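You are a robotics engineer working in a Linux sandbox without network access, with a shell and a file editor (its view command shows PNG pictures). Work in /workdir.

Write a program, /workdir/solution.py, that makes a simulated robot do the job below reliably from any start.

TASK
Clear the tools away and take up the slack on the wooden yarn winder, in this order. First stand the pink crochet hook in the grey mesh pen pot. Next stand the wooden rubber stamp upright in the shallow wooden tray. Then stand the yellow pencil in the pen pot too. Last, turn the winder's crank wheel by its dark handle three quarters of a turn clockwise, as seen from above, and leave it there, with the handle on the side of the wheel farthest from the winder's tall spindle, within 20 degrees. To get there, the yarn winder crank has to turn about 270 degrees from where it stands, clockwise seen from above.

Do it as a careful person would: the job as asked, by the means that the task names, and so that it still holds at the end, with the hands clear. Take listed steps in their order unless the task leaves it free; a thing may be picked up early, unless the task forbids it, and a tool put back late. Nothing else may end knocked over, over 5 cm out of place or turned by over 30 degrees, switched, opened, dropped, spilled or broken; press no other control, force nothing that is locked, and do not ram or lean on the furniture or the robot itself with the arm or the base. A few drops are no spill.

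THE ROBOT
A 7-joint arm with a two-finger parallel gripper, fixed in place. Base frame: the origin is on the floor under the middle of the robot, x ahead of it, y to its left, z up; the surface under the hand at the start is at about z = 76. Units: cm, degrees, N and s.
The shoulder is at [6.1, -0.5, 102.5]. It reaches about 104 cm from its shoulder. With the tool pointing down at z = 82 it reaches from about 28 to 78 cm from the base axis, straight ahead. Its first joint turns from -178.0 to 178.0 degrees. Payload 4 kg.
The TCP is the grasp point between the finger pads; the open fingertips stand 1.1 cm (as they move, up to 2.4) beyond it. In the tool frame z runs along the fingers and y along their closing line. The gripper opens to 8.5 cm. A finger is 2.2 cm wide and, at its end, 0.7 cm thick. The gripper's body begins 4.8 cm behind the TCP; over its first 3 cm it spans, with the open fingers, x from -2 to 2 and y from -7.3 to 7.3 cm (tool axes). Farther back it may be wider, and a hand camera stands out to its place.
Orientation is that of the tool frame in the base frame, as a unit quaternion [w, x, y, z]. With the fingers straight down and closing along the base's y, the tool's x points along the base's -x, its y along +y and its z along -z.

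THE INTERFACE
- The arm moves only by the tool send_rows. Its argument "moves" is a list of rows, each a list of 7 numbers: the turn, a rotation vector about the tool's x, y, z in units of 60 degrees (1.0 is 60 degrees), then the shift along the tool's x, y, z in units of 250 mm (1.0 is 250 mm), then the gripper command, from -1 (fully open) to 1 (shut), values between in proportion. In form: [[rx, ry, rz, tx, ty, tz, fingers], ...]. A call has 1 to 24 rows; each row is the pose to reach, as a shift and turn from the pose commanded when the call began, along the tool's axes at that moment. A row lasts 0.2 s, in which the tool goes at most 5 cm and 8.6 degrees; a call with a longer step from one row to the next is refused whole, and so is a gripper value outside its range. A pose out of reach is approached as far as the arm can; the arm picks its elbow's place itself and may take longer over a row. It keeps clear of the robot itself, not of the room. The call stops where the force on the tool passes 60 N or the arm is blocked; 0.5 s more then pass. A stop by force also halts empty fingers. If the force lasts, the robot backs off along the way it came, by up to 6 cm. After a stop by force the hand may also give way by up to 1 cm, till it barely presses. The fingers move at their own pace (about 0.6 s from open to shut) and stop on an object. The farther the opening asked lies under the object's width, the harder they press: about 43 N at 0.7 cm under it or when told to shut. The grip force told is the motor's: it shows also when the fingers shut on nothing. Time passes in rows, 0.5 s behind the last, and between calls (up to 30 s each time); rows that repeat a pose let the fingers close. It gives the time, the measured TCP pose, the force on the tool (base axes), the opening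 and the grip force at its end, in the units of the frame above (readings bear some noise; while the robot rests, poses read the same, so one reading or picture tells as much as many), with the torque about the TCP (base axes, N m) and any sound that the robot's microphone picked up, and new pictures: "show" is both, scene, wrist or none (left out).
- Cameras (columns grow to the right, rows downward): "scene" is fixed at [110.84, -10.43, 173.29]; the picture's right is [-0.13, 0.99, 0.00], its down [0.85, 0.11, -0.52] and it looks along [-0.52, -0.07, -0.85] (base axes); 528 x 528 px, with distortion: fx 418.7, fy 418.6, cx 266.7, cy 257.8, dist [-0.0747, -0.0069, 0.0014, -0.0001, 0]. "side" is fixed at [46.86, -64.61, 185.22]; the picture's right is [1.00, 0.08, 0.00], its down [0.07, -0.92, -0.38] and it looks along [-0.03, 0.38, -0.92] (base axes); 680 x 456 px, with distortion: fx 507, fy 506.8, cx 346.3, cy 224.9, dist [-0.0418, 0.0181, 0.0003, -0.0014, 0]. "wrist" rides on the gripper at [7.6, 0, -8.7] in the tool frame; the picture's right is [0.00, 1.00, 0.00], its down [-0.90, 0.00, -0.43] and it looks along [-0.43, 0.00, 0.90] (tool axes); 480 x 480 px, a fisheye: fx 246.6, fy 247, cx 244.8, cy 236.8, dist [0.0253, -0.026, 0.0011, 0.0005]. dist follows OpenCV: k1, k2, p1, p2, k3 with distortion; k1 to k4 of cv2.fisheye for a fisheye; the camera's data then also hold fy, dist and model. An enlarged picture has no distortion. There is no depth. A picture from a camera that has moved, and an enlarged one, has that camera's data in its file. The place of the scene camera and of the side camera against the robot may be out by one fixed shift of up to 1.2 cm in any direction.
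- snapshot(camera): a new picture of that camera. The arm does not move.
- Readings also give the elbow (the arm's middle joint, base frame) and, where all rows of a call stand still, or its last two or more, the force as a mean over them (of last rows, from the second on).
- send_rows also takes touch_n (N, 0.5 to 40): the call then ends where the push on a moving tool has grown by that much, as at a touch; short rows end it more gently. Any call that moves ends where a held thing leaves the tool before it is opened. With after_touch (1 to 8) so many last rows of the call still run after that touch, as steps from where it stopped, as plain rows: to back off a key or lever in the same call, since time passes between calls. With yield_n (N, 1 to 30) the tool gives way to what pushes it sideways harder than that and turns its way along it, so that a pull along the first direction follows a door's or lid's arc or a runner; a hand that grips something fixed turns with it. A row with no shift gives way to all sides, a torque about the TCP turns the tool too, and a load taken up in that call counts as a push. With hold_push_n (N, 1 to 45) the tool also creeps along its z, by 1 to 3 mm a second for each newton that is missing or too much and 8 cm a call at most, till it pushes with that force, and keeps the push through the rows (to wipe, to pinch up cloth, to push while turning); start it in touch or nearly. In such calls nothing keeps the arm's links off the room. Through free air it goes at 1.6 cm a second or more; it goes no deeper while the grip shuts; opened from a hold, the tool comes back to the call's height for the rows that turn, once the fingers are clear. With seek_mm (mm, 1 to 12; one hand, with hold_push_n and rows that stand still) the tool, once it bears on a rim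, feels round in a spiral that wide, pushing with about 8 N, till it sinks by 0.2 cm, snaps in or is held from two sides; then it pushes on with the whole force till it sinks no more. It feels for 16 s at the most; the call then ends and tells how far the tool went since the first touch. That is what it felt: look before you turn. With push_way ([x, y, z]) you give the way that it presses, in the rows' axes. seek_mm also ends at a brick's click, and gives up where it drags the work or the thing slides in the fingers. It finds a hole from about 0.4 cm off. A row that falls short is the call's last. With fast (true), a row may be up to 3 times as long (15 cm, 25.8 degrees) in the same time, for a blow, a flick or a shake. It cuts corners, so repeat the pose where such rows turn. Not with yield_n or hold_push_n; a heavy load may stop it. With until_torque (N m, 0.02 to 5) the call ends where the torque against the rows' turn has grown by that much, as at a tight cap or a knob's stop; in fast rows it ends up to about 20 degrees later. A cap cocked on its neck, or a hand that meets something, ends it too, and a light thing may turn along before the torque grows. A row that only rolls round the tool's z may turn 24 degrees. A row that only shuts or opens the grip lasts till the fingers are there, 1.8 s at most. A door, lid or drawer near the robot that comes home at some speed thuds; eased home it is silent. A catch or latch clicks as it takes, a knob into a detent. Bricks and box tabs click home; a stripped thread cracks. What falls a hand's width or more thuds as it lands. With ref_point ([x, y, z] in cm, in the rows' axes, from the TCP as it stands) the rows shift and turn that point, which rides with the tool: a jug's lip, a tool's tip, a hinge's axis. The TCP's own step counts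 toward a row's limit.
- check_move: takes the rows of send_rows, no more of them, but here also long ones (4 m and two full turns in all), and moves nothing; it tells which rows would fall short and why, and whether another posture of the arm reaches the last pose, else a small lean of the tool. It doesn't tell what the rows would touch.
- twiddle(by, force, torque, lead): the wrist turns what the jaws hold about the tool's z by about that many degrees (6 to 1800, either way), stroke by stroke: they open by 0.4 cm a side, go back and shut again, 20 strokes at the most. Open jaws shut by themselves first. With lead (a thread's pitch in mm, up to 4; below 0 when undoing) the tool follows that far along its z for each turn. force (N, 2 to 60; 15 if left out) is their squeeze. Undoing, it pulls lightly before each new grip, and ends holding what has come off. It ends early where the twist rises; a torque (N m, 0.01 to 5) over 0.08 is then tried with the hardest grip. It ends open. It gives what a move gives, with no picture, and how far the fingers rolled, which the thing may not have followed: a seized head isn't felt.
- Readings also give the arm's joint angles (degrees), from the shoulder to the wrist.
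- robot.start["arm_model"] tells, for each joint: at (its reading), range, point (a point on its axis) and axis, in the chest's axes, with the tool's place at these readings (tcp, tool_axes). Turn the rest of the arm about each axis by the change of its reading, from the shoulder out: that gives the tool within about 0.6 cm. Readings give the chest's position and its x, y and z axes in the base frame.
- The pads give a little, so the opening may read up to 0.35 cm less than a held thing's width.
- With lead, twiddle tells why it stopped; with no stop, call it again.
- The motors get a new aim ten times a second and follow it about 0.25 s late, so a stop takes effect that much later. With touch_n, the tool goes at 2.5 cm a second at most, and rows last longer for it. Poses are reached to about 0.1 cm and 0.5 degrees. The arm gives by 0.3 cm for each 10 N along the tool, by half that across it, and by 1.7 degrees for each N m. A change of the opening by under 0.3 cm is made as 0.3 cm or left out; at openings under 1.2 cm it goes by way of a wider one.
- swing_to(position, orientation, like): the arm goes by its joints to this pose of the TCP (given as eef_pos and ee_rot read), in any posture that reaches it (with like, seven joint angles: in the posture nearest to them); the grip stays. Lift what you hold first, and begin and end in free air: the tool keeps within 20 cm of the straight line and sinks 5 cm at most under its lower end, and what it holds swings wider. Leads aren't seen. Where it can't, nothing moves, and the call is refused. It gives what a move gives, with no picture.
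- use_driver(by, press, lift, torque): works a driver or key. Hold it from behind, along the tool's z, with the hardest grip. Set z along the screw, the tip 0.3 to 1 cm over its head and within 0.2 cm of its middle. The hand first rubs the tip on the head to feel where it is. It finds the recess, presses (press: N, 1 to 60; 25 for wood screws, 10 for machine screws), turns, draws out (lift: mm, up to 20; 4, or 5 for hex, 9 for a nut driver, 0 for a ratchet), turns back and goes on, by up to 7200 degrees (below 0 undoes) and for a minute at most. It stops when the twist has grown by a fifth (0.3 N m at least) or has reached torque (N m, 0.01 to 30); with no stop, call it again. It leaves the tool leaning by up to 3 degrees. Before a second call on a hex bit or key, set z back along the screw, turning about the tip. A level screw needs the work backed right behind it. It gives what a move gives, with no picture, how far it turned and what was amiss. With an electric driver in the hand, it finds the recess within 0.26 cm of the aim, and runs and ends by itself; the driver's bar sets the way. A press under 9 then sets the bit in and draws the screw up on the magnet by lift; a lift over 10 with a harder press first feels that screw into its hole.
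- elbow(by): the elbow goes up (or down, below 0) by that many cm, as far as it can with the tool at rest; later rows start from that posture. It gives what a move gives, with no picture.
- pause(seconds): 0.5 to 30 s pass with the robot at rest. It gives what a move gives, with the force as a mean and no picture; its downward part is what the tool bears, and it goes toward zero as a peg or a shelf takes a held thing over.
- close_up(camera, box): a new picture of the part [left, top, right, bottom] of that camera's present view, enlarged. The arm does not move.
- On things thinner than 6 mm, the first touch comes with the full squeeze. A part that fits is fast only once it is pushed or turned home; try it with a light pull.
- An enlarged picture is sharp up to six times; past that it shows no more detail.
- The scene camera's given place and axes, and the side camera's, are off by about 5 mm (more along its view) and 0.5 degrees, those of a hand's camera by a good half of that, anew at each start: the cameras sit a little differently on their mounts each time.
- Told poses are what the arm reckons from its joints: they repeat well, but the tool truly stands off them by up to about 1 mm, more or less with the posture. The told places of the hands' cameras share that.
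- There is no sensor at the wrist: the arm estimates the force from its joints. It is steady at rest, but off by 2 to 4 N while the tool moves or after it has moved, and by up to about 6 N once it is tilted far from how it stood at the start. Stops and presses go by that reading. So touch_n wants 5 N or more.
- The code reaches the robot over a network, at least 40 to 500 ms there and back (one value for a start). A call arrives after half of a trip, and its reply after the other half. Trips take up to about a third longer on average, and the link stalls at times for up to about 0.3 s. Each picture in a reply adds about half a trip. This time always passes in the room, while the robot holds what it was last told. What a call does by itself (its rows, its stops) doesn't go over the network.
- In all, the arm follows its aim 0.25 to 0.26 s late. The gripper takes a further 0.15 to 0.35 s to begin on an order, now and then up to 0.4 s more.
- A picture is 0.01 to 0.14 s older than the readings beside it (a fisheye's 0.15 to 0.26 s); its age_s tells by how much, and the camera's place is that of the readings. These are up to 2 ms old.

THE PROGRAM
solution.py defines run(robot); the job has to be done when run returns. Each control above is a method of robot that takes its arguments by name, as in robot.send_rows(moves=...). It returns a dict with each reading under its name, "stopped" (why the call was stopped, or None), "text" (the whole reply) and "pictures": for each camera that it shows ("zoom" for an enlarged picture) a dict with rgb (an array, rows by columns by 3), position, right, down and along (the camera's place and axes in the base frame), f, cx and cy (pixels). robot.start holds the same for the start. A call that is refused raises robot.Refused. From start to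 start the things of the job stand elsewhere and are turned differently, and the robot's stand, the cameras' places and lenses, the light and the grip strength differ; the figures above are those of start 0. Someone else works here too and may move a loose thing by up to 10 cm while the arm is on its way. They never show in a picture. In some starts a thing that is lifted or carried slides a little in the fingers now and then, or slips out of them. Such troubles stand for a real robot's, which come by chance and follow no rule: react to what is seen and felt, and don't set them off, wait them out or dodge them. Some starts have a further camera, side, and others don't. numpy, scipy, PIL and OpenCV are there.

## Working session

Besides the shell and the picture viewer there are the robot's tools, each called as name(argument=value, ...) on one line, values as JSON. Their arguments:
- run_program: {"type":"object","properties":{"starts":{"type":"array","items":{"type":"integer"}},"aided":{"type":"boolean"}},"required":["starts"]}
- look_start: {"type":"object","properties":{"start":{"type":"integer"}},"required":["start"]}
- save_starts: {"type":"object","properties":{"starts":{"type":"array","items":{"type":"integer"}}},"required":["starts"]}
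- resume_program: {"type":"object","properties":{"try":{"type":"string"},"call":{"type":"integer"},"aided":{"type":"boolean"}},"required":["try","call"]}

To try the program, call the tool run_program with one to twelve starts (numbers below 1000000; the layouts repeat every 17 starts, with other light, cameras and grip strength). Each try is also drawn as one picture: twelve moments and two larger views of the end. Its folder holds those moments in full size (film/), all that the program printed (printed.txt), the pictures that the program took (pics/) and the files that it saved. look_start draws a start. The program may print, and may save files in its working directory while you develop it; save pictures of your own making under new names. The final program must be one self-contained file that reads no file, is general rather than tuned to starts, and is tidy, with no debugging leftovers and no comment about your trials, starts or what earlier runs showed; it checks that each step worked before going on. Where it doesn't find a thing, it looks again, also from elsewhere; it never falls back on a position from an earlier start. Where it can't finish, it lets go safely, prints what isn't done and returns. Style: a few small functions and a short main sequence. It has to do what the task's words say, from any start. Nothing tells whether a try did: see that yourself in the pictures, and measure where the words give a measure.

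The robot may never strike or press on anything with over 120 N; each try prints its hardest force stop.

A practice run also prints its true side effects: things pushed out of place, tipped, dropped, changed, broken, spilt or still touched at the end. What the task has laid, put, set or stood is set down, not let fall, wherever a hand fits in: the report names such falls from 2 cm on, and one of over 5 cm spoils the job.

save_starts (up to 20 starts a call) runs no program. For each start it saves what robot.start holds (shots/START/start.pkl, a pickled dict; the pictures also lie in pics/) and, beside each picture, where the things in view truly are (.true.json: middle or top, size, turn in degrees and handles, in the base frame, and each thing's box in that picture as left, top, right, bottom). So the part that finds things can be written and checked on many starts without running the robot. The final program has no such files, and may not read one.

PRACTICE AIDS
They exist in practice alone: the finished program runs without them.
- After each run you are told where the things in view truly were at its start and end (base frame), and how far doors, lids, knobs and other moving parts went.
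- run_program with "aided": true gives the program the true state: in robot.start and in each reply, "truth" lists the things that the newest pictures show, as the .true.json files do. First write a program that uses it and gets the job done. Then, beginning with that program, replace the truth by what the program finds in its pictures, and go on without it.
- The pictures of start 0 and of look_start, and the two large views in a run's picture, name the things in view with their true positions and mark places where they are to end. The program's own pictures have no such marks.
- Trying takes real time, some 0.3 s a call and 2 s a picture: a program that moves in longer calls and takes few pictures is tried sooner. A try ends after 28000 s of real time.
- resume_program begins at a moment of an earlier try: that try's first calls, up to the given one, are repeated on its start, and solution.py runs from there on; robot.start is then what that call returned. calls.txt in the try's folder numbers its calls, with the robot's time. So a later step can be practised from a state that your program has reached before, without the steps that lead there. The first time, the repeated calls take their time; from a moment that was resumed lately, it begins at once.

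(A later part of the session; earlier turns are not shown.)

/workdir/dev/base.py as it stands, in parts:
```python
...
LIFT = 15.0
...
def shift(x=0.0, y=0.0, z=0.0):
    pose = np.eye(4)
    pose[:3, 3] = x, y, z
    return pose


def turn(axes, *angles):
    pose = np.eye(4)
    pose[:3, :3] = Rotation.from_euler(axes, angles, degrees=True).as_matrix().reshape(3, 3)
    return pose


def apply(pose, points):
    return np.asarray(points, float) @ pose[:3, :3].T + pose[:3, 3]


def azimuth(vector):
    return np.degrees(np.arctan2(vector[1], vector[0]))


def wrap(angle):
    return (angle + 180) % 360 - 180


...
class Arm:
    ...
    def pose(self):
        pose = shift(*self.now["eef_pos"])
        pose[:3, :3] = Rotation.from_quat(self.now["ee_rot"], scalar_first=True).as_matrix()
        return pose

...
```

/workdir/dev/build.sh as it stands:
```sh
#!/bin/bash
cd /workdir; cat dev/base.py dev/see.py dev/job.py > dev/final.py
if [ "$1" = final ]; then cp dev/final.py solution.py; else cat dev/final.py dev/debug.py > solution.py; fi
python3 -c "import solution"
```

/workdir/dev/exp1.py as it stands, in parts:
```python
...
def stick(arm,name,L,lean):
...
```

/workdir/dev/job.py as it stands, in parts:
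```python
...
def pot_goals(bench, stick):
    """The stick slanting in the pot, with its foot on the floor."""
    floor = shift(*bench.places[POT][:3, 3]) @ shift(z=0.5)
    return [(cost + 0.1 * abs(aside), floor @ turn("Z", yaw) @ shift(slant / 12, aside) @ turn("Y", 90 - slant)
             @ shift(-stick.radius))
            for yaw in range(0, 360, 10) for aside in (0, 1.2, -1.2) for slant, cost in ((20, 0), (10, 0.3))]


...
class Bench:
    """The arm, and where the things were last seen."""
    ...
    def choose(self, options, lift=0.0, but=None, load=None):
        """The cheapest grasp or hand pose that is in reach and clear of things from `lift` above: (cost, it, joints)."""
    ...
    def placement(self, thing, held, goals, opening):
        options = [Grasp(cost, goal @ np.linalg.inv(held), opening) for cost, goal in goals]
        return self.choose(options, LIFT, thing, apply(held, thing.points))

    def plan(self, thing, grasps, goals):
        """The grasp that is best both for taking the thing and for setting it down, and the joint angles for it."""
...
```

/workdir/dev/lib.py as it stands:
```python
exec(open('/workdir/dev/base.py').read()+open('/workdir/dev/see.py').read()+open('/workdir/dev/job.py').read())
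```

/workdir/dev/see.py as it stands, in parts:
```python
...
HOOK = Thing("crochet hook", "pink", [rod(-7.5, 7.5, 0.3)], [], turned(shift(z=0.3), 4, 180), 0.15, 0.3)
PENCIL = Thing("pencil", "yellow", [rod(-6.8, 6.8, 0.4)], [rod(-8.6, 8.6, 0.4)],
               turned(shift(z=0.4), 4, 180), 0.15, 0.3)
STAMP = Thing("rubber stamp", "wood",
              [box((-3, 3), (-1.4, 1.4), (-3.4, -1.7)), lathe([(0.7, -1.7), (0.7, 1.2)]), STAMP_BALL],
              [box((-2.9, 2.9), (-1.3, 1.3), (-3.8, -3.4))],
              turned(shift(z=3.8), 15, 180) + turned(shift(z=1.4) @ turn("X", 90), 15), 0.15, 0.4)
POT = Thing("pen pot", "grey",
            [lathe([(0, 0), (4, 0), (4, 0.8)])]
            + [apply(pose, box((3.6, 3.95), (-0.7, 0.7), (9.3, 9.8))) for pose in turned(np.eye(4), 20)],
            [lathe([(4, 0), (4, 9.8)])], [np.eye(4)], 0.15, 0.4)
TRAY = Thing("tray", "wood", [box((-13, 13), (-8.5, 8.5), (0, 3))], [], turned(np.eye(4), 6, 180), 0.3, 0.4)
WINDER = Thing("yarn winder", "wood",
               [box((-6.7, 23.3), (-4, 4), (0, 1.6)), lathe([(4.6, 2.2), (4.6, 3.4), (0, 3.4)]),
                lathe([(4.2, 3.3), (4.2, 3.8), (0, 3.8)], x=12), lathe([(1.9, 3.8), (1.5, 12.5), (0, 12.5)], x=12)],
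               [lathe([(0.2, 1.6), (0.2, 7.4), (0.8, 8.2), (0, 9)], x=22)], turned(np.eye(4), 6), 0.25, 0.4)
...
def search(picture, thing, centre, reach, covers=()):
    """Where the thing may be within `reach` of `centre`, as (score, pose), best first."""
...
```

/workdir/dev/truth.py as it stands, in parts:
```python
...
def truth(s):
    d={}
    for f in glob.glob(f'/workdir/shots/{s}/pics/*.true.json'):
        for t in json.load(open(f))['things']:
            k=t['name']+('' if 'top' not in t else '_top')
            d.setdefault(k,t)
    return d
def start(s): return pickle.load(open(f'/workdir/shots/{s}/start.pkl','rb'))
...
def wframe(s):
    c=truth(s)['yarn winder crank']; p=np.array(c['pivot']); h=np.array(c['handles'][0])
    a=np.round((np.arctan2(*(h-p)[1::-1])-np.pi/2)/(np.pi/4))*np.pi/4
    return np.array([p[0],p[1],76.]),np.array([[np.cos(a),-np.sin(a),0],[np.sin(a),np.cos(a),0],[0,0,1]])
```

```bash
cd /workdir; python3 - <<'EOF'
s=open('dev/job.py').read()
s=s.replace('''             @ shift(-stick.radius))
            for yaw in range(0, 360, 10) for aside in (0, 1.2, -1.2) for slant, cost in ((20, 0), (10, 0.3))]''','''             @ shift(-stick.radius) @ turn("Z", flip)) for yaw in range(0, 360, 10) for flip in (0, 180)
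            for aside in (0, 1.2, -1.2) for slant, cost in ((20, 0), (10, 0.3))]''')
s=s.replace('''        return self.choose(options, LIFT, thing, apply(held, thing.points))''','''        return self.choose([option for option in options if option.pose[2, 2] < 0.1], LIFT, thing, apply(held, thing.points))''')
open('dev/job.py','w').write(s)
EOF
cat > dev/t_plan.py <<'EOF'
import sys,os,time; sys.path.insert(0,'dev')
from lib import *; from truth import *
from multiprocessing import Pool
cv2.setNumThreads(1)
np.set_printoptions(precision=2,suppress=True,linewidth=200)
class R: pass
def hp(P): return f"r {np.hypot(*P[:2,3]):.0f} head {wrap(azimuth(P[:3,1])-90-azimuth(P[:3,3])+180):4.0f} lean {np.degrees(np.arcsin(P[2,0])):3.0f} roll {np.degrees(np.arcsin(P[2,1])):3.0f}"
def bench_for(s):
    r=R(); r.start=start(s); b=Bench(r); T=truth(s); o,W=wframe(s)
    P=np.eye(4); P[:3,:3]=W; P[:3,3]=o
    b.places[WINDER]=P
    b.places[POT]=shift(*T['pot_top']['top'][:2],76)
    b.places[TRAY]=shift(*T['wooden tray_top']['top'][:2],76)@turn('Z',T['wooden tray_top']['yaw'])
    b.picture=r.start['pictures']['scene']
    for th,k in((HOOK,'crochet hook'),(PENCIL,'pencil'),(STAMP,'rubber stamp')):
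        b.places[th]=shift(*T[k]['centre'])@turn('Z',T[k]['yaw'])
    if T['rubber stamp']['tilt']>45:
        p=search(r.start['pictures']['side'],STAMP,T['rubber stamp']['centre'],8,[(WINDER,P)])[0][1]; p[:2,3]=T['rubber stamp']['centre'][:2]; b.places[STAMP]=p
    return b,T
def one(s):
    b,T=bench_for(s); out=[]
    for th,gr,go in((HOOK,stick_grasps,pot_goals),(STAMP,stamp_grasps,tray_goals),(PENCIL,stick_grasps,pot_goals)):
        t=time.time()
        try:
            goals=go(b,th); g,j=b.plan(th,gr,goals); c1=b.choose([g],LIFT,th)[0]
            held=np.linalg.inv(g.pose)@b.places[th]
            c2,o,j2=b.placement(th,held,goals,g.opening)
            out.append(f'{s:2d} {th.name[-6:]:6s} {c1:.2f} {hp(g.pose)} | {c2:.2f} ({o.cost:.1f}) {hp(o.pose)} {time.time()-t:.0f}s')
            b.places[th]=o.pose@held
        except Trouble as e: out.append(f'{s} {e}')
    return '\n'.join(out)
if __name__=='__main__':
    with Pool(2) as P:
        for l in P.imap(one,eval(sys.argv[1])): print(l,flush=True)
EOF
OMP_NUM_THREADS=1 python3 dev/t_plan.py "range(17)"
```

```text
 0 t hook 0.73 r 56 head  165 lean  15 roll   0 | 0.58 (0.3) r 80 head -137 lean -65 roll   0 4s
 0  stamp 0.24 r 64 head  -50 lean  30 roll   0 | 1.06 (0.0) r 85 head   33 lean  30 roll   0 13s
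 0 pencil 0.70 r 59 head   53 lean  25 roll   0 | 1.23 (0.0) r 82 head -148 lean -45 roll   0 5s
 1 t hook 0.75 r 52 head -166 lean  25 roll   0 | 0.47 (0.0) r 83 head  145 lean -45 roll   0 4s
 1  stamp 0.21 r 66 head   66 lean  30 roll   0 | 0.97 (0.0) r 79 head  -11 lean  30 roll   0 14s
 1 pencil 0.06 r 50 head  114 lean  25 roll   0 | 0.56 (0.1) r 83 head -147 lean -45 roll   0 5s
 2 t hook 0.60 r 49 head -177 lean  25 roll   0 | 0.48 (0.3) r 92 head -156 lean -55 roll   0 3s
 2  stamp 0.30 r 69 head  -57 lean  45 roll   0 | 1.06 (0.0) r 91 head   34 lean  45 roll   0 16s
 2 pencil 0.06 r 57 head  -65 lean  25 roll   0 | 1.37 (0.3) r 92 head -156 lean -55 roll   0 2s
 3 t hook 0.41 r 42 head  152 lean  25 roll   0 | 0.46 (0.0) r 54 head -119 lean -45 roll   0 3s
 3  stamp 0.24 r 82 head  -26 lean  30 roll   0 | 0.87 (0.0) r 77 head  -32 lean  30 roll   0 8s
 3 pencil 2.72 r 36 head    7 lean  15 roll   0 | 0.89 (0.4) r 55 head -108 lean -65 roll   0 7s
 4 t hook 0.32 r 43 head   70 lean  25 roll   0 | 0.48 (0.0) r 64 head  134 lean -45 roll   0 4s
 4  stamp 0.96 r 84 head   54 lean  45 roll   0 | 0.99 (0.0) r 88 head   -4 lean  45 roll   0 4s
 4 pencil 0.28 r 49 head  157 lean  25 roll   0 | 0.59 (0.1) r 64 head -158 lean -45 roll   0 5s
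 5 t hook 0.71 r 49 head  -28 lean  25 roll   0 | 0.44 (0.0) r 71 head  141 lean -45 roll   0 4s
 5  stamp 0.22 r 74 head   61 lean  30 roll   0 | 0.90 (0.0) r 80 head   41 lean  30 roll   0 8s
 5 pencil 0.53 r 46 head  122 lean  25 roll   0 | 0.54 (0.1) r 71 head -151 lean -45 roll   0 7s
 6 t hook 0.06 r 47 head  -88 lean  25 roll   0 | 0.50 (0.0) r 49 head -113 lean -45 roll   0 3s
 6  stamp 0.43 r 84 head   36 lean  45 roll   0 | 0.94 (0.0) r 84 head   26 lean  45 roll   0 6s
 6 pencil 0.89 r 54 head  155 lean  25 roll   0 | 0.54 (0.1) r 48 head   99 lean -45 roll   0 4s
 7 t hook 0.95 r 50 head  156 lean  25 roll   0 | 0.44 (0.0) r 73 head -132 lean -45 roll   0 4s
 7  stamp 0.30 r 75 head  -51 lean  45 roll   0 | 1.05 (0.0) r 91 head   33 lean  45 roll   0 9s
 7 pencil 1.15 r 50 head   16 lean  25 roll   0 | 0.56 (0.1) r 73 head  160 lean -45 roll   0 6s
 8 t hook 0.09 r 49 head -135 lean  25 roll   0 | 0.52 (0.0) r 49 head -103 lean -45 roll   0 3s
 8  stamp 0.23 r 77 head  -53 lean  30 roll   0 | 0.88 (0.0) r 77 head  -39 lean  30 roll   0 11s
 8 pencil 0.71 r 51 head  144 lean  25 roll   0 | 0.57 (0.1) r 49 head  110 lean -45 roll   0 4s
 9 t hook 0.70 r 46 head -177 lean  25 roll   0 | 0.45 (0.0) r 70 head  140 lean -45 roll   0 4s
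 9  stamp 0.21 r 64 head   62 lean  30 roll   0 | 0.98 (0.0) r 81 head  -18 lean  30 roll   0 13s
 9 pencil 0.53 r 48 head  147 lean  25 roll   0 | 0.56 (0.1) r 71 head -152 lean -45 roll   0 7s
10 t hook 0.42 r 55 head  -72 lean  25 roll   0 | 0.51 (0.0) r 71 head  143 lean -45 roll   0 5s
10  stamp 0.32 r 74 head   27 lean  45 roll   0 | 0.97 (0.0) r 85 head   -5 lean  45 roll   0 6s
10 pencil 0.57 r 50 head -166 lean  25 roll   0 | 0.56 (0.1) r 72 head -149 lean -45 roll   0 6s
11 t hook 1.38 r 45 head    6 lean  15 roll   0 | 0.67 (0.3) r 41 head  102 lean -65 roll   0 3s
11  stamp 0.16 r 70 head   57 lean  15 roll   0 | 0.90 (0.0) r 72 head   29 lean  15 roll   0 16s
11 pencil 0.83 r 53 head -158 lean  25 roll   0 | 1.33 (0.0) r 41 head   95 lean -45 roll   0 5s
12 t hook 0.13 r 49 head  131 lean  25 roll   0 | 0.47 (0.0) r 59 head  127 lean -45 roll   0 4s
12  stamp 0.27 r 82 head   33 lean  30 roll   0 | 0.95 (0.0) r 76 head   -6 lean  30 roll   0 10s
12 pencil 0.23 r 41 head  171 lean  25 roll   0 | 0.64 (0.1) r 57 head  -95 lean -45 roll   0 7s
13 t hook 0.62 r 51 head -167 lean  25 roll   0 | 0.51 (0.0) r 69 head  149 lean -45 roll   0 5s
13  stamp 0.34 r 70 head   46 lean  45 roll   0 | 0.98 (0.0) r 83 head  -26 lean  45 roll   0 12s
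13 pencil 0.67 r 49 head  -26 lean  25 roll   0 | 0.55 (0.1) r 69 head -143 lean -45 roll   0 5s
14 t hook 0.56 r 56 head  147 lean  25 roll   0 | 0.44 (0.0) r 77 head -142 lean -45 roll   0 4s
14  stamp 3.83 r 77 head  -73 lean  -0 roll -24 | 3.39 (3.2) r 61 head  179 lean  -0 roll -24 14s
14 pencil 0.53 r 47 head  141 lean  25 roll   0 | 0.55 (0.1) r 77 head  149 lean -45 roll   0 6s
15 t hook 1.15 r 45 head -174 lean  15 roll   0 | 0.59 (0.3) r 58 head  119 lean -65 roll  -0 4s
15  stamp 0.19 r 69 head   52 lean  30 roll   0 | 0.90 (0.0) r 79 head   43 lean  30 roll   0 14s
15 pencil 0.62 r 44 head -141 lean  25 roll   0 | 1.24 (0.0) r 59 head  131 lean -45 roll   0 6s
16 t hook 0.35 r 50 head -129 lean  25 roll   0 | 0.44 (0.0) r 73 head  131 lean -45 roll   0 4s
16  stamp 0.21 r 68 head   57 lean  30 roll   0 | 0.97 (0.0) r 80 head   -4 lean  30 roll   0 13s
16 pencil 0.74 r 47 head -162 lean  25 roll   0 | 0.56 (0.1) r 74 head -160 lean -45 roll   0 6s
```

```bash
cd /workdir; dev/build.sh
```

```text
(no output)
```

run_program(starts=[9], aided=true)

```text
start 9: the program ran to its end; ended at 435 s after 153 calls; force stops 0; side effects: none; picture: runs/007_start9/film.png
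truly, at the start (base frame, cm): crochet hook middle [39.8, 9.1, 76.3], turned -164.0 degrees; pot top [60.6, 35.4, 76.4], turned -154.0 degrees; rubber stamp middle [61.0, 20.5, 79.8], turned 163.0 degrees; wooden tray top [50.5, 64.5, 76.3], turned -153.0 degrees; pencil middle [42.4, -6.0, 76.4], turned 134.0 degrees; yarn winder crank middle [82.1, -5.5, 79.4], turned to 0.0 degrees (shut 0.0, open 360.0); pen pot middle [60.6, 35.4, 80.9], turned -154.0 degrees; wooden tray middle [50.5, 64.5, 77.5], turned -153.0 degrees
truly, at the end (base frame, cm): crochet hook middle [60.7, 36.3, 82.6], turned -107.0 degrees; pot top [60.6, 35.4, 76.4], turned -154.0 degrees; rubber stamp middle [50.5, 64.6, 80.2], turned -149.0 degrees; wooden tray top [50.5, 64.5, 76.3], turned -153.0 degrees; pencil middle [50.6, -6.1, 76.4], turned 134.0 degrees; yarn winder crank middle [82.1, -5.5, 79.4], turned to 0.0 degrees (shut 0.0, open 360.0); ink pad middle [66.5, -5.0, 76.8], turned -90.0 degrees; index card middle [62.5, 9.5, 76.1], turned -87.0 degrees; yarn winder spindle middle [82.5, 6.5, 83.0], turned to 0.0 degrees (shut 0.0, open 360.0); loose yarn middle [75.7, 22.9, 77.3]
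truly, parts that move: yarn winder crank turns from 0 (shut) to 360 (open) degrees: 0 at the start, 0 to 0 on the way, 0 at the end; yarn winder spindle turns from 0 (shut) to 360 (open) degrees: 0 at the start, 0 to 0 on the way, 0 at the end; cream second upper arch turns from 0 (shut) to 180 (open) degrees: 168 at the start, 168 to 168 on the way, 168 at the end; cream second lower arch turns from 0 (shut) to 180 (open) degrees: 168 at the start, 168 to 168 on the way, 168 at the end; desk lamp switch slides from 0 (shut) to 2 (open) mm: -0 at the start, -0 to -0 on the way, -0 at the end; kitchen scale tare button slides from 0 (shut) to 2 (open) mm: -0 at the start, -0 to -0 on the way, -0 at the end
the fingers closed beside the pencil
the pencil slipped out
it found no way there; nothing moved
it found no way there; nothing moved
it found no way there; nothing moved
Not done: stand the pencil in the pen pot; turn the crank
```

```bash
cd /workdir; cut -c1-220 runs/007_start9/log.txt | sed -n '9,330p' | grep -v "snapshot" | cut -c1-200 | head -220
```

```text
1 swing 16.8 [39.85, 38.95, 101.64] F [-1.5, 0.4, -0.7] w 8.53 0.0 q [49, 26, 0, 78, 0, 71, 56]  
2 swing 20.7 [53.68, 32.23, 102.32] F [-1.7, -0.2, 1.6] w 8.53 0.1 q [34, 30, 0, 71, 0, 69, -3]  
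     search pen pot 0.92 [60.34 35.4  76.  ] yaw 1 up 1.0 err [-0.26  0.  ] (1.1s)
4 swing 24.6 [36.98, 8.94, 103.04] F [-0.5, -1.9, 3.4] w 8.53 0.1 q [18, 3, 3, 106, 0, 70, -2]  
     search crochet hook 0.80 [39.7   9.33 76.3 ] yaw 16 up 1.0 err [-0.1   0.23] (2.7s)
     plan [44.42 10.73 78.64] head 196 lean 25 roll 0 cost 0.00 q [  40.   43.   44.   81.  -21.   91. -158.] (3.4s)
6 send_ 33.1 [37.01, 8.97, 103.03] F [-0.8, -2.0, 3.0] w 3.01 0.1 q [18, 3, 3, 106, 0, 70, -2]  
7 swing 36.7 [39.46, 9.31, 99.84] F [-0.6, -0.5, 2.0] w 3.01 0.1 q [23, 16, 14, 98, -6, 77, -55]  
8 swing 40.1 [42.03, 9.82, 96.6] F [-1.8, -0.7, 2.0] w 3.01 0.0 q [32, 29, 30, 90, -13, 84, -106]  
9 swing 43.6 [44.4, 10.68, 93.64] F [-1.5, 0.1, 1.5] w 3.01 0.1 q [40, 42, 44, 82, -20, 91, -157]  
     search crochet hook 0.78 [40.03  9.17 76.3 ] yaw 16 up 1.0 err [0.23 0.07] (2.7s)
11 send_ 48.3 [44.45, 10.81, 83.66] F [0.5, -0.6, 1.9] w 3.01 0.0 q [39, 50, 41, 88, -25, 79, -156]  
12 send_ 51.5 [44.42, 10.67, 78.59] F [-1.1, -1.1, 0.1] w 3.01 0.0 q [38, 54, 39, 90, -28, 73, -154] stopped in row 11: the force on the tool changed by as much as was asked; the commanded pose now li
13 send_ 52.4 [44.39, 10.69, 78.68] F [0.2, -0.7, -0.6] w 3.01 0.0 q [38, 54, 39, 90, -28, 73, -154]  
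14 send_ 53.9 [44.39, 10.68, 78.68] F [0.3, -0.6, -0.4] w 0.59 25.4 q [38, 54, 39, 90, -28, 73, -154]  
15 send_ 55.2 [44.39, 10.67, 80.7] F [-0.9, -0.4, 0.5] w 0.59 25.2 q [39, 52, 40, 90, -26, 75, -154]  
      inhand crochet hook [-0.1  -0.09 -0.  ] 4 [78.0, 78.6]
16 send_ 56.9 [44.53, 10.79, 93.71] F [-1.1, 0.3, 1.4] w 0.59 25.1 q [40, 42, 44, 82, -20, 92, -157]  
      inhand crochet hook [-0.1  -0.12  0.05] 5 [90.9, 91.7]
17 swing 62.8 [60.52, 35.74, 103.98] F [-0.5, -0.9, 0.8] w 0.59 25.2 q [18, 30, 0, 85, -50, 46, -98]  
      inhand crochet hook [-0.04 -0.1  -0.03] 70 [91.3, 105.8]
      inhand crochet hook [-0.04 -0.07  0.11] 70 [91.3, 105.8]
     search pen pot 0.86 [60.8  35.64 76.  ] yaw 6 up 1.0 err [0.2  0.24] (1.5s)
19 send_ 67.2 [60.43, 35.78, 91.99] F [-0.4, -0.5, -1.0] w 0.59 24.6 q [12, 39, -8, 94, -63, 33, -77]  
      inhand crochet hook [-0.09 -0.17  0.04] 70 [79.3, 93.8]
20 send_ 70.1 [60.49, 35.86, 88.96] F [-0.9, -2.2, 1.1] w 0.59 25.4 q [11, 42, -11, 95, -66, 30, -71] stopped in row 10: the force on the tool changed by as much as was asked; the commanded pose now l
      inhand crochet hook [-0.05 -0.1   0.09] 71 [76.2, 90.8]
21 send_ 71.5 [60.47, 35.75, 88.95] F [-1.4, -2.7, 1.8] w 3.01 0.0 q [11, 42, -11, 95, -66, 30, -71]  
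      MOVED crochet hook [60.8, 36.4, 83.5] -> [60.7 36.3 82.6] -107.0 55
22 send_ 73.5 [59.72, 33.78, 94.13] F [-0.4, -0.2, 0.3] w 3.01 0.2 q [11, 36, -8, 96, -61, 35, -78]  
23 send_ 75.0 [60.56, 35.76, 103.95] F [-1.2, 0.0, 2.4] w 3.01 0.0 q [18, 30, -1, 85, -50, 46, -98]  
     set_down [60.48 35.76 88.98] head 250 lean -45 roll 0 (0.0s)
24 swing 78.3 [55.62, 36.27, 101.61] F [-1.6, -1.6, 0.5] w 3.01 0.1 q [25, 31, -1, 76, -24, 58, -51]  
25 swing 81.6 [55.42, 32.52, 102.36] F [0.7, -1.3, 1.3] w 3.01 0.0 q [33, 33, -2, 66, 2, 71, -4]  
     search pen pot 0.82 [60.37 35.34 76.  ] yaw 2 up 1.0 err [-0.23 -0.06] (1.0s)
     in_pot True (1.4s)
27 swing 85.3 [42.48, 56.27, 100.85] F [-2.5, -1.3, -0.3] w 3.01 0.0 q [57, 38, -2, 63, 4, 59, -7]  
     search tray 0.69 [50.24 64.36 76.  ] yaw 28 up 1.0 err [-0.26 -0.14] (2.3s)
29 swing 91.4 [74.88, 2.9, 102.31] F [-1.9, -0.8, -0.7] w 3.01 0.0 q [2, 50, 1, 34, -2, 86, 1]  
     search yarn winder 0.72 [82.31 -5.54 76.  ] yaw 90 up 1.0 err [-0.19 -0.04] (2.2s)
     find_handle 0.77 88.1 (0.1s)
     find_handle 0.28 66.0 (0.1s)
31 swing 97.4 [53.63, 18.81, 102.3] F [-0.3, -0.5, 1.7] w 3.01 0.1 q [21, 22, -2, 84, 1, 64, -4]  
     search rubber stamp 0.84 [60.69 20.57 79.8 ] yaw 163 up 1.0 err [-0.31  0.07] (1.5s)
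     plan [60.24 20.57 82.93] head -0 lean 30 roll 0 cost 0.15 q [ 28.  24.  -0.  97.  25.  34. -46.] (9.2s)
33 send_ 109.9 [53.66, 18.79, 102.28] F [-0.5, -1.4, 1.2] w 4.99 0.0 q [20, 22, -2, 84, 1, 64, -3]  
34 swing 113.0 [60.24, 20.56, 97.95] F [-1.5, 0.5, 0.9] w 4.99 0.0 q [28, 24, 0, 97, 24, 34, -44]  
     search rubber stamp 0.83 [60.87 20.56 79.8 ] yaw 163 up 1.0 err [-0.13  0.06] (1.9s)
36 send_ 116.6 [60.25, 20.54, 87.86] F [-1.0, 0.4, 1.3] w 4.99 0.1 q [34, 33, 9, 105, 30, 18, -55]  
37 send_ 119.2 [60.16, 20.6, 82.97] F [-0.9, 0.7, -0.5] w 4.99 0.0 q [38, 38, 14, 108, 31, 10, -58]  
38 send_ 121.2 [60.21, 20.56, 83.0] F [-1.5, -0.1, -1.2] w 2.88 26.9 q [38, 38, 14, 108, 31, 10, -58]  
39 send_ 122.5 [60.24, 20.64, 85.04] F [-1.3, -0.7, -2.0] w 2.88 26.7 q [36, 36, 12, 107, 31, 13, -57]  
      inhand rubber stamp [0.26 0.04 0.16] 1 [78.0, 85.7]
40 send_ 125.2 [60.21, 20.53, 97.83] F [0.2, -1.3, 0.3] w 2.88 26.6 q [28, 24, 0, 98, 25, 34, -46]  
      inhand rubber stamp [0.24 0.01 0.26] 1 [90.8, 98.4]
41 swing 128.3 [61.46, 34.9, 105.28] F [-1.2, 0.1, -0.8] w 2.88 26.7 q [37, 26, -1, 82, 20, 40, -36]  
      inhand rubber stamp [ 0.3  -0.04  0.22] 5 [98.1, 106.2]
42 swing 130.0 [57.9, 49.85, 106.07] F [-1.6, -1.6, 0.4] w 2.85 26.5 q [48, 34, 0, 67, 14, 46, -26]  
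      inhand rubber stamp [0.19 0.03 0.26] 6 [98.8, 107.1]
43 swing 132.3 [50.02, 63.99, 98.35] F [-2.0, -0.7, 0.2] w 2.85 26.3 q [58, 48, -1, 51, 9, 51, -17]  
      inhand rubber stamp [0.21 0.05 0.26] 1 [91.3, 99.0]
      inhand rubber stamp [0.21 0.05 0.26] 1 [91.2, 98.9]
     search tray 0.53 [50.35 64.36 76.  ] yaw 29 up 1.0 err [-0.15 -0.14] (1.5s)
45 send_ 137.3 [49.87, 64.03, 86.12] F [-2.5, -0.2, 0.4] w 2.85 26.6 q [58, 55, 1, 61, 10, 36, -20]  
      inhand rubber stamp [0.19 0.04 0.21] 1 [79.1, 86.7]
46 send_ 139.9 [49.91, 64.08, 83.44] F [-3.0, -0.8, 2.9] w 2.85 26.2 q [59, 57, 1, 63, 11, 32, -21] stopped in row 9: the force on the tool changed by as much as was asked; the commanded pose now lies
      inhand rubber stamp [0.23 0.04 0.26] 1 [76.4, 84.0]
47 send_ 141.4 [49.91, 64.08, 83.44] F [-2.9, -0.8, 2.5] w 4.99 0.0 q [59, 57, 1, 63, 11, 32, -21]  
48 send_ 143.3 [48.77, 62.96, 88.99] F [-0.7, -0.9, 0.5] w 4.99 0.1 q [59, 51, 1, 64, 10, 36, -21]  
49 send_ 144.8 [49.9, 64.08, 98.26] F [-1.5, 0.5, -0.2] w 4.99 0.0 q [58, 49, -1, 51, 9, 52, -17]  
     set_down [49.92 64.05 83.23] head 45 lean 30 roll 0 (0.0s)
50 swing 146.4 [43.7, 56.01, 100.84] F [-0.5, 0.8, 1.2] w 4.99 0.1 q [56, 38, -1, 62, 2, 60, -6]  
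52 swing 148.8 [55.06, 32.22, 102.36] F [0.8, -0.9, -0.2] w 4.99 0.0 q [34, 32, 0, 68, 1, 70, -4]  
     search pen pot 0.81 [60.32 35.4  76.  ] yaw 1 up 1.0 err [-0.28 -0.  ] (1.1s)
54 swing 153.0 [39.09, -5.07, 103.07] F [-0.2, 0.2, 2.4] w 4.99 0.0 q [-7, 5, 2, 104, 0, 70, 2]  
     search pencil 0.91 [41.73 -5.36 76.4 ] yaw 134 up 1.0 err [-0.67  0.64] (4.6s)
     plan [45.91 -9.69 78.64] head 134 lean 25 roll 0 cost 0.18 q [-46.  42. -44.  82.  12.  85. 136.] (3.7s)
56 send_ 163.0 [39.13, -5.04, 103.05] F [-0.1, 0.3, 1.8] w 3.01 0.2 q [-7, 5, 2, 104, 0, 70, 2]  
57 swing 167.3 [42.79, -6.95, 97.58] F [-1.4, -0.9, 1.7] w 3.01 0.1 q [-25, 24, -19, 92, 6, 78, 70]  
58 swing 171.6 [45.89, -9.7, 93.62] F [-0.5, -0.1, 1.2] w 3.01 0.0 q [-45, 44, -43, 81, 12, 86, 136]  
     search pencil 0.92 [41.95 -5.74 76.4 ] yaw 134 up 1.0 err [-0.45  0.26] (2.5s)
60 send_ 176.1 [45.93, -9.67, 83.62] F [-0.7, 0.2, 2.0] w 3.01 0.2 q [-44, 51, -40, 87, 17, 72, 136]  
61 send_ 179.3 [45.99, -9.81, 78.61] F [-0.9, -0.2, 2.5] w 2.94 0.2 q [-43, 56, -38, 88, 19, 67, 135] stopped in row 11: the force on the tool changed by as much as was asked; the commanded pose now l
      MOVED pencil [42.4, -6.0, 76.4] -> [50.1 -4.3 76.4] 136.0 90
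62 send_ 180.2 [45.9, -9.77, 78.71] F [-1.4, -0.6, 0.2] w 3.01 0.1 q [-43, 56, -38, 89, 19, 66, 135]  
63 send_ 181.7 [45.9, -9.78, 78.71] F [-1.4, -0.6, 0.1] w 0.0 22.0 q [-43, 56, -38, 89, 19, 67, 135]  
64 send_ 183.4 [45.9, -9.78, 78.71] F [-1.5, -0.5, 0.2] w 4.0 0.1 q [-43, 56, -38, 89, 19, 67, 135]  
65 send_ 185.6 [45.97, -9.77, 93.05] F [-0.2, -0.8, 0.5] w 4.0 0.0 q [-45, 44, -43, 81, 13, 84, 136]  
66 swing 190.1 [55.44, 8.55, 94.5] F [-1.3, -1.7, 1.2] w 4.0 0.1 q [-6, 39, -23, 74, 8, 78, 66]  
67 swing 194.5 [55.04, 32.29, 102.37] F [-1.6, -0.4, 0.7] w 4.0 0.1 q [33, 32, -1, 67, 1, 71, -4]  
     search pen pot 0.82 [60.26 35.41 76.  ] yaw 3 up 1.0 err [-0.34  0.01] (1.2s)
69 swing 198.9 [40.41, -5.58, 103.07] F [-1.7, 1.2, 1.2] w 4.0 0.1 q [-8, 7, 2, 102, 0, 71, 2]  
     search pencil 0.91 [49.34 -3.68 76.4 ] yaw 136 up 1.0 err [-0.76  0.62] (3.3s)
71 swing 204.0 [43.22, -3.17, 102.36] F [-0.7, -0.9, 0.3] w 4.0 0.1 q [-6, 4, -1, 108, 0, 58, 0]  
     search pencil 0.84 [49.42 -3.77 76.4 ] yaw 136 up 1.0 err [-0.68  0.53] (2.6s)
     plan [53.74 -7.97 78.64] head 136 lean 25 roll 0 cost 0.00 q [-26.  47. -20.  64.   0.  92. 145.] (3.3s)
73 send_ 211.6 [43.22, -3.21, 102.37] F [-0.7, -1.1, 0.4] w 3.01 0.2 q [-6, 4, -1, 108, 0, 58, 1]  
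74 swing 216.2 [49.58, -4.84, 98.78] F [-1.1, 0.2, 2.1] w 3.01 0.1 q [-16, 25, -10, 86, 0, 75, 73]  
75 swing 220.7 [53.77, -7.99, 93.64] F [-1.0, -0.7, 1.4] w 3.01 0.2 q [-26, 47, -21, 63, 1, 92, 145]  
     search pencil 0.88 [49.64 -4.08 76.4 ] yaw 136 up 1.0 err [-0.46  0.22] (2.5s)
77 send_ 225.0 [53.67, -7.93, 83.61] F [0.4, -1.0, 2.1] w 3.01 0.0 q [-26, 54, -19, 70, 2, 80, 146]  
78 send_ 227.9 [53.74, -7.95, 78.59] F [-2.4, -1.5, 7.3] w 3.04 0.4 q [-26, 58, -19, 71, 3, 74, 147]  
79 send_ 230.2 [53.86, -8.02, 78.64] F [-2.8, -0.5, 8.1] w 0.68 14.7 q [-26, 58, -19, 72, 3, 74, 147]  
80 send_ 231.5 [53.8, -8.03, 80.33] F [0.0, -0.4, -0.4] w 0.68 14.9 q [-26, 56, -19, 71, 3, 76, 146]  
      inhand pencil [-0.58  0.   -0.41] 78 [77.6, 78.7]
81 send_ 233.1 [53.8, -7.99, 91.04] F [-1.3, 0.7, 1.1] w 0.0 21.7 q [-26, 48, -20, 66, 1, 88, 145] stopped in row 5: the held thing left the tool; the commanded pose is now the measured one 
      inhand pencil [-6.47 -0.63 10.64] 54 [75.8, 76.9]
82 send_ 234.7 [53.81, -7.98, 91.06] F [-1.3, 0.4, 0.9] w 4.0 0.0 q [-26, 48, -20, 66, 1, 89, 145]  
83 swing 239.4 [58.74, 11.07, 95.09] F [0.0, -1.7, 0.0] w 4.0 0.0 q [4, 41, -9, 66, 0, 80, 72]  
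84 swing 244.0 [54.94, 32.31, 102.3] F [-0.2, -0.4, 0.3] w 4.0 0.1 q [34, 32, 1, 68, 0, 70, -3]  
     search pen pot 0.82 [60.35 35.4  76.  ] yaw 2 up 1.0 err [-0.25 -0.  ] (1.3s)
86 swing 248.5 [47.65, -7.08, 102.36] F [-0.4, -0.1, 0.9] w 4.0 0.2 q [-10, 10, 0, 101, 0, 59, 2]  
     search pencil 0.92 [49.47 -4.59 76.4 ] yaw 134 up 1.0 err [-0.63  0.61] (3.4s)
     plan [53.66 -8.93 78.64] head 134 lean 25 roll 0 cost 0.00 q [-27.  47. -20.  64.   0.  92. 145.] (3.6s)
88 send_ 257.3 [47.68, -7.04, 102.34] F [-0.2, -0.1, 0.9] w 3.01 0.1 q [-10, 10, 0, 101, 0, 59, 2]  
89 swing 261.8 [51.51, -7.42, 98.09] F [-1.4, -1.9, 0.0] w 3.01 0.0 q [-19, 29, -11, 82, 1, 76, 72]  
90 swing 266.2 [53.7, -8.92, 93.66] F [-1.0, -0.3, 2.1] w 3.01 0.0 q [-28, 47, -21, 63, 1, 92, 144]  
     search pencil 0.91 [49.64 -4.92 76.4 ] yaw 134 up 1.0 err [-0.46  0.28] (2.7s)
92 send_ 270.7 [53.65, -8.89, 83.58] F [-0.8, -0.5, 1.2] w 3.01 0.1 q [-28, 54, -20, 70, 2, 79, 146]  
93 send_ 273.9 [53.65, -8.91, 78.61] F [0.5, -1.6, 3.3] w 3.01 0.5 q [-28, 58, -19, 72, 3, 74, 147] stopped in row 11: the force on the tool changed by as much as was asked; the commanded pose now lie
94 send_ 274.8 [53.65, -8.91, 78.71] F [0.2, -1.1, 1.7] w 3.01 0.1 q [-28, 58, -19, 72, 3, 74, 147]  
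95 send_ 276.3 [53.66, -8.9, 78.72] F [0.1, -1.6, 0.9] w 0.78 26.4 q [-27, 58, -19, 72, 3, 74, 146]  
96 send_ 277.6 [53.64, -8.94, 80.75] F [-1.0, -1.0, 0.1] w 0.78 26.9 q [-27, 56, -20, 71, 3, 76, 146]  
      inhand pencil [-0.82  0.07 -0.29] 54 [77.9, 79.0]
97 send_ 279.2 [53.65, -9.04, 93.61] F [-1.5, -1.6, 0.7] w 0.78 26.8 q [-28, 48, -22, 63, 1, 93, 144]  
      inhand pencil [-0.8   0.   -0.37] 54 [90.7, 92.0]
98 swing 283.3 [71.87, -19.35, 100.23] F [-0.1, -0.3, -1.4] w 0.78 26.6 q [-19, 41, -16, 62, 27, 60, 134]  
      inhand pencil [-0.76  0.04 -0.29] 65 [88.1, 101.6]
99 swing 285.9 [87.93, -14.35, 114.92] F [-2.2, -0.1, -1.4] w 0.78 26.9 q [-11, 39, -13, 62, 54, 28, 122]  
      inhand pencil [-0.86  0.02 -0.33] 84 [101.1, 118.3]
100 swing_to REFUSED it found no way there; nothing moved
101 swing 290.4 [53.81, -9.3, 93.68] F [0.9, -1.4, 2.5] w 0.71 26.3 q [-28, 48, -21, 63, 1, 93, 144]  
      inhand pencil [-0.86  0.05 -0.36] 64 [90.9, 91.9]
102 send_ 293.0 [53.81, -9.22, 81.57] F [-0.6, -1.0, 2.0] w 0.71 26.8 q [-28, 56, -20, 70, 4, 77, 146]  
      inhand pencil [-0.84  0.06 -0.36] 64 [78.8, 79.8]
103 send_ 295.7 [53.82, -9.25, 78.66] F [0.0, -1.0, 0.5] w 0.68 26.4 q [-28, 58, -20, 71, 4, 74, 146] stopped in row 9: the force on the tool changed by as much as was asked; the commanded pose now li
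      inhand pencil [-0.8   0.07 -0.36] 79 [75.9, 76.8]
104 send_ 297.2 [53.84, -9.25, 78.66] F [0.2, -0.9, 0.5] w 3.01 0.1 q [-28, 58, -20, 71, 4, 74, 146]  
105 send_ 299.1 [54.78, -10.1, 84.4] F [-1.9, -0.4, 1.1] w 3.01 0.0 q [-28, 55, -21, 66, 4, 82, 146]  
106 send_ 300.8 [53.81, -9.25, 93.66] F [-0.2, 0.8, -0.7] w 3.01 0.1 q [-28, 48, -23, 62, 2, 93, 143]  
     set_down [53.83 -9.25 78.64] head 134 lean 25 roll 0 (0.0s)
107 swing 305.4 [58.97, 10.59, 96.34] F [-0.5, -0.6, 0.6] w 3.01 0.1 q [3, 40, -11, 65, 1, 82, 71]  
108 swing 309.9 [55.05, 32.25, 102.34] F [-1.8, -1.8, 0.5] w 3.01 0.0 q [33, 32, 0, 68, 0, 70, -3]  
     search pen pot 0.82 [60.34 35.4  76.  ] yaw 2 up 1.0 err [-0.26 -0.  ] (1.0s)
110 swing 314.0 [43.47, -4.39, 102.37] F [-0.9, -0.8, 0.7] w 3.01 0.0 q [-4, 4, 3, 108, 0, 58, 2]  
     search pencil 0.82 [49.66 -4.96 76.4 ] yaw 133 up 1.0 err [-0.64  0.64] (4.5s)
     plan [53.79 -9.34 78.64] head 133 lean 25 roll 0 cost 0.00 q [-28.  47. -20.  63.   0.  92. 144.] (3.6s)
112 send_ 323.4 [43.51, -4.34, 102.36] F [-0.8, -0.8, 0.4] w 3.01 0.1 q [-4, 4, 3, 108, 0, 58, 2]  
113 swing 328.0 [49.73, -5.97, 98.71] F [-0.5, 0.3, 1.4] w 3.01 0.0 q [-16, 26, -9, 85, 0, 75, 73]  
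114 swing 332.4 [53.78, -9.38, 93.68] F [-1.5, -0.1, 1.0] w 3.01 0.0 q [-28, 48, -21, 63, 1, 92, 144]  
     search pencil 0.81 [49.9  -5.37 76.4 ] yaw 133 up 1.0 err [-0.4   0.23] (2.6s)
116 send_ 336.8 [53.78, -9.28, 83.6] F [-2.1, -1.0, 0.6] w 3.01 0.1 q [-28, 54, -21, 69, 3, 80, 145]  
117 send_ 339.7 [53.81, -9.32, 78.58] F [-2.7, -0.8, 6.3] w 3.01 0.0 q [-28, 58, -19, 71, 4, 74, 146]  
118 send_ 341.8 [53.83, -9.49, 78.66] F [-1.9, -1.6, 8.2] w 0.68 26.5 q [-28, 58, -19, 71, 4, 74, 146]  
119 send_ 343.1 [53.81, -9.34, 80.31] F [-1.0, -1.3, -0.5] w 0.68 26.3 q [-28, 57, -20, 71, 3, 76, 146]  
      inhand pencil [-0.7   0.03 -0.27] 83 [77.6, 78.5]
120 send_ 345.5 [53.78, -9.45, 93.5] F [0.2, 0.3, 0.8] w 0.68 26.5 q [-28, 48, -22, 62, 2, 93, 144]  
      inhand pencil [-0.62 -0.01 -0.33] 83 [90.8, 91.7]
121 swing 349.5 [71.92, -19.68, 100.21] F [-1.6, -0.3, 0.0] w 0.68 26.2 q [-19, 41, -16, 62, 27, 60, 133]  
      inhand pencil [-0.64  0.02 -0.27] 84 [87.9, 101.5]
122 swing 352.0 [88.0, -14.53, 114.91] F [-1.6, -0.9, -2.5] w 0.68 26.7 q [-10, 39, -11, 62, 53, 27, 122]  
      inhand pencil [-0.7  -0.01 -0.22] 86 [100.9, 118.1]
123 swing_to REFUSED it found no way there; nothing moved
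124 swing 356.6 [54.07, -9.75, 93.6] F [-0.6, -1.4, 0.8] w 0.65 26.0 q [-28, 48, -21, 62, 1, 93, 144]  
      inhand pencil [-0.66 -0.02 -0.25] 82 [90.8, 91.8]
125 send_ 359.0 [54.05, -9.71, 81.6] F [-0.3, -0.1, -0.6] w 0.65 26.3 q [-29, 56, -20, 69, 3, 78, 146]  
      inhand pencil [-0.64  0.01 -0.23] 81 [78.8, 79.8]
126 send_ 361.6 [54.03, -9.75, 78.71] F [-1.0, -0.7, 3.3] w 0.65 26.5 q [-28, 58, -20, 70, 4, 75, 146] stopped in row 9: the force on the tool changed by as much as was asked; the commanded pose now l
      inhand pencil [-0.68  0.02 -0.26] 82 [75.9, 76.8]
127 send_ 363.3 [54.04, -9.75, 78.71] F [-1.0, -0.7, 2.8] w 3.01 0.0 q [-28, 58, -20, 70, 4, 75, 146]  
128 send_ 365.2 [55.01, -10.68, 84.46] F [-2.7, 0.3, -0.6] w 3.01 0.1 q [-29, 55, -21, 65, 4, 83, 146]  
129 send_ 366.7 [53.97, -9.75, 93.66] F [-1.0, -0.5, 0.1] w 3.01 0.0 q [-29, 48, -22, 61, 2, 93, 144]  
     set_down [54.05 -9.74 78.64] head 133 lean 25 roll 0 (0.0s)
130 swing 371.3 [59.06, 10.41, 96.27] F [0.6, -2.7, 0.5] w 3.01 0.0 q [3, 40, -10, 64, 1, 82, 70]  
131 swing 375.9 [55.05, 32.28, 102.29] F [-0.7, -3.6, 0.8] w 3.01 0.0 q [34, 32, 2, 68, 0, 70, -2]  
     search pen pot 0.81 [60.33 35.37 76.  ] yaw 2 up 1.0 err [-0.27 -0.03] (1.0s)
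133 swing 380.1 [43.76, -4.77, 102.23] F [-0.5, -0.8, 0.1] w 3.01 0.1 q [-5, 5, 3, 107, 0, 58, 2]  
     search pencil 0.85 [49.83 -5.3  76.4 ] yaw 134 up 1.0 err [-0.57  0.6 ] (4.5s)
     plan [54.   -9.65 78.64] head 134 lean 25 roll 0 cost 0.01 q [-27.  47. -20.  62.   0.  93. 145.] (3.5s)
135 send_ 389.4 [43.79, -4.74, 102.23] F [-0.3, -0.7, 0.2] w 3.01 0.0 q [-5, 5, 3, 107, 0, 58, 2]  
136 swing 394.1 [50.03, -6.34, 98.55] F [0.1, -0.4, -1.5] w 3.01 0.2 q [-16, 26, -8, 84, 0, 76, 73]  
137 swing 398.8 [54.03, -9.69, 93.53] F [0.0, 0.0, 0.3] w 3.01 0.1 q [-28, 48, -22, 62, 2, 93, 144]  
     search pencil 0.89 [49.95 -5.57 76.4 ] yaw 134 up 1.0 err [-0.45  0.33] (2.6s)
139 send_ 403.9 [53.92, -9.64, 83.78] F [-1.6, -0.8, 0.2] w 3.01 0.1 q [-28, 54, -20, 69, 2, 80, 146]  
140 send_ 407.2 [54.05, -9.59, 78.58] F [-0.4, -1.6, 2.6] w 3.01 0.6 q [-28, 58, -19, 70, 4, 75, 146] stopped in row 12: the force on the tool changed by as much as was asked; the commanded pose now l
141 send_ 408.2 [54.05, -9.62, 78.69] F [0.4, -0.7, 2.8] w 3.01 0.0 q [-28, 58, -19, 70, 4, 75, 146]  
142 send_ 410.9 [54.06, -9.66, 78.72] F [-0.2, 1.2, 5.2] w 0.65 25.7 q [-28, 58, -20, 70, 4, 75, 146]  
143 send_ 412.2 [54.01, -9.65, 80.6] F [-1.9, -0.6, 0.9] w 0.65 26.1 q [-28, 57, -20, 70, 3, 77, 146]  
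      inhand pencil [-0.76 -0.02 -0.3 ] 81 [77.8, 78.7]
144 send_ 413.9 [54.09, -9.64, 93.67] F [0.2, -1.7, -0.9] w 0.65 26.3 q [-28, 48, -22, 62, 2, 93, 144]  
      inhand pencil [-0.81 -0.01 -0.25] 81 [90.9, 91.8]
145 swing 417.9 [72.09, -19.82, 100.41] F [-1.6, -1.7, -0.4] w 0.65 26.0 q [-20, 41, -18, 62, 28, 60, 133]  
      inhand pencil [-0.89  0.05 -0.16] 82 [88.0, 101.8]
146 swing 420.4 [88.08, -14.74, 115.1] F [-2.6, -0.3, -0.5] w 0.65 26.4 q [-11, 39, -13, 62, 54, 28, 122]  
      inhand pencil [-0.87 -0.04 -0.15] 86 [101.2, 118.4]
147 swing_to REFUSED it found no way there; nothing moved
148 swing 424.8 [54.06, -9.89, 93.59] F [0.1, -0.9, -1.0] w 0.65 26.2 q [-29, 48, -22, 61, 2, 93, 144]  
      inhand pencil [-0.86  0.03 -0.12] 81 [90.5, 91.7]
149 send_ 427.1 [54.15, -9.95, 81.69] F [-0.9, 1.1, 0.5] w 0.65 26.3 q [-28, 56, -20, 69, 3, 78, 146]  
      inhand pencil [-0.98  0.01  0.05] 81 [78.1, 80.0]
150 send_ 429.8 [54.15, -9.91, 78.74] F [0.4, -0.5, 0.8] w 0.65 26.2 q [-28, 59, -20, 69, 4, 76, 146] stopped in row 10: the force on the tool changed by as much as was asked; the commanded pose now l
      inhand pencil [-0.85  0.01 -0.28] 81 [75.9, 76.8]
151 send_ 431.3 [54.15, -9.9, 78.74] F [0.4, -0.1, 0.1] w 3.01 0.1 q [-28, 59, -20, 69, 4, 76, 146]  
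152 send_ 433.1 [54.98, -10.89, 84.47] F [-1.2, -0.4, 1.1] w 3.01 0.0 q [-28, 56, -20, 64, 4, 84, 146]  
153 send_ 434.6 [54.12, -9.85, 93.63] F [-3.4, -0.8, 0.7] w 3.01 0.0 q [-28, 48, -22, 61, 2, 93, 144]  
     set_down [54.11 -9.93 78.64] head 134 lean 25 roll 0 (0.0s)
```

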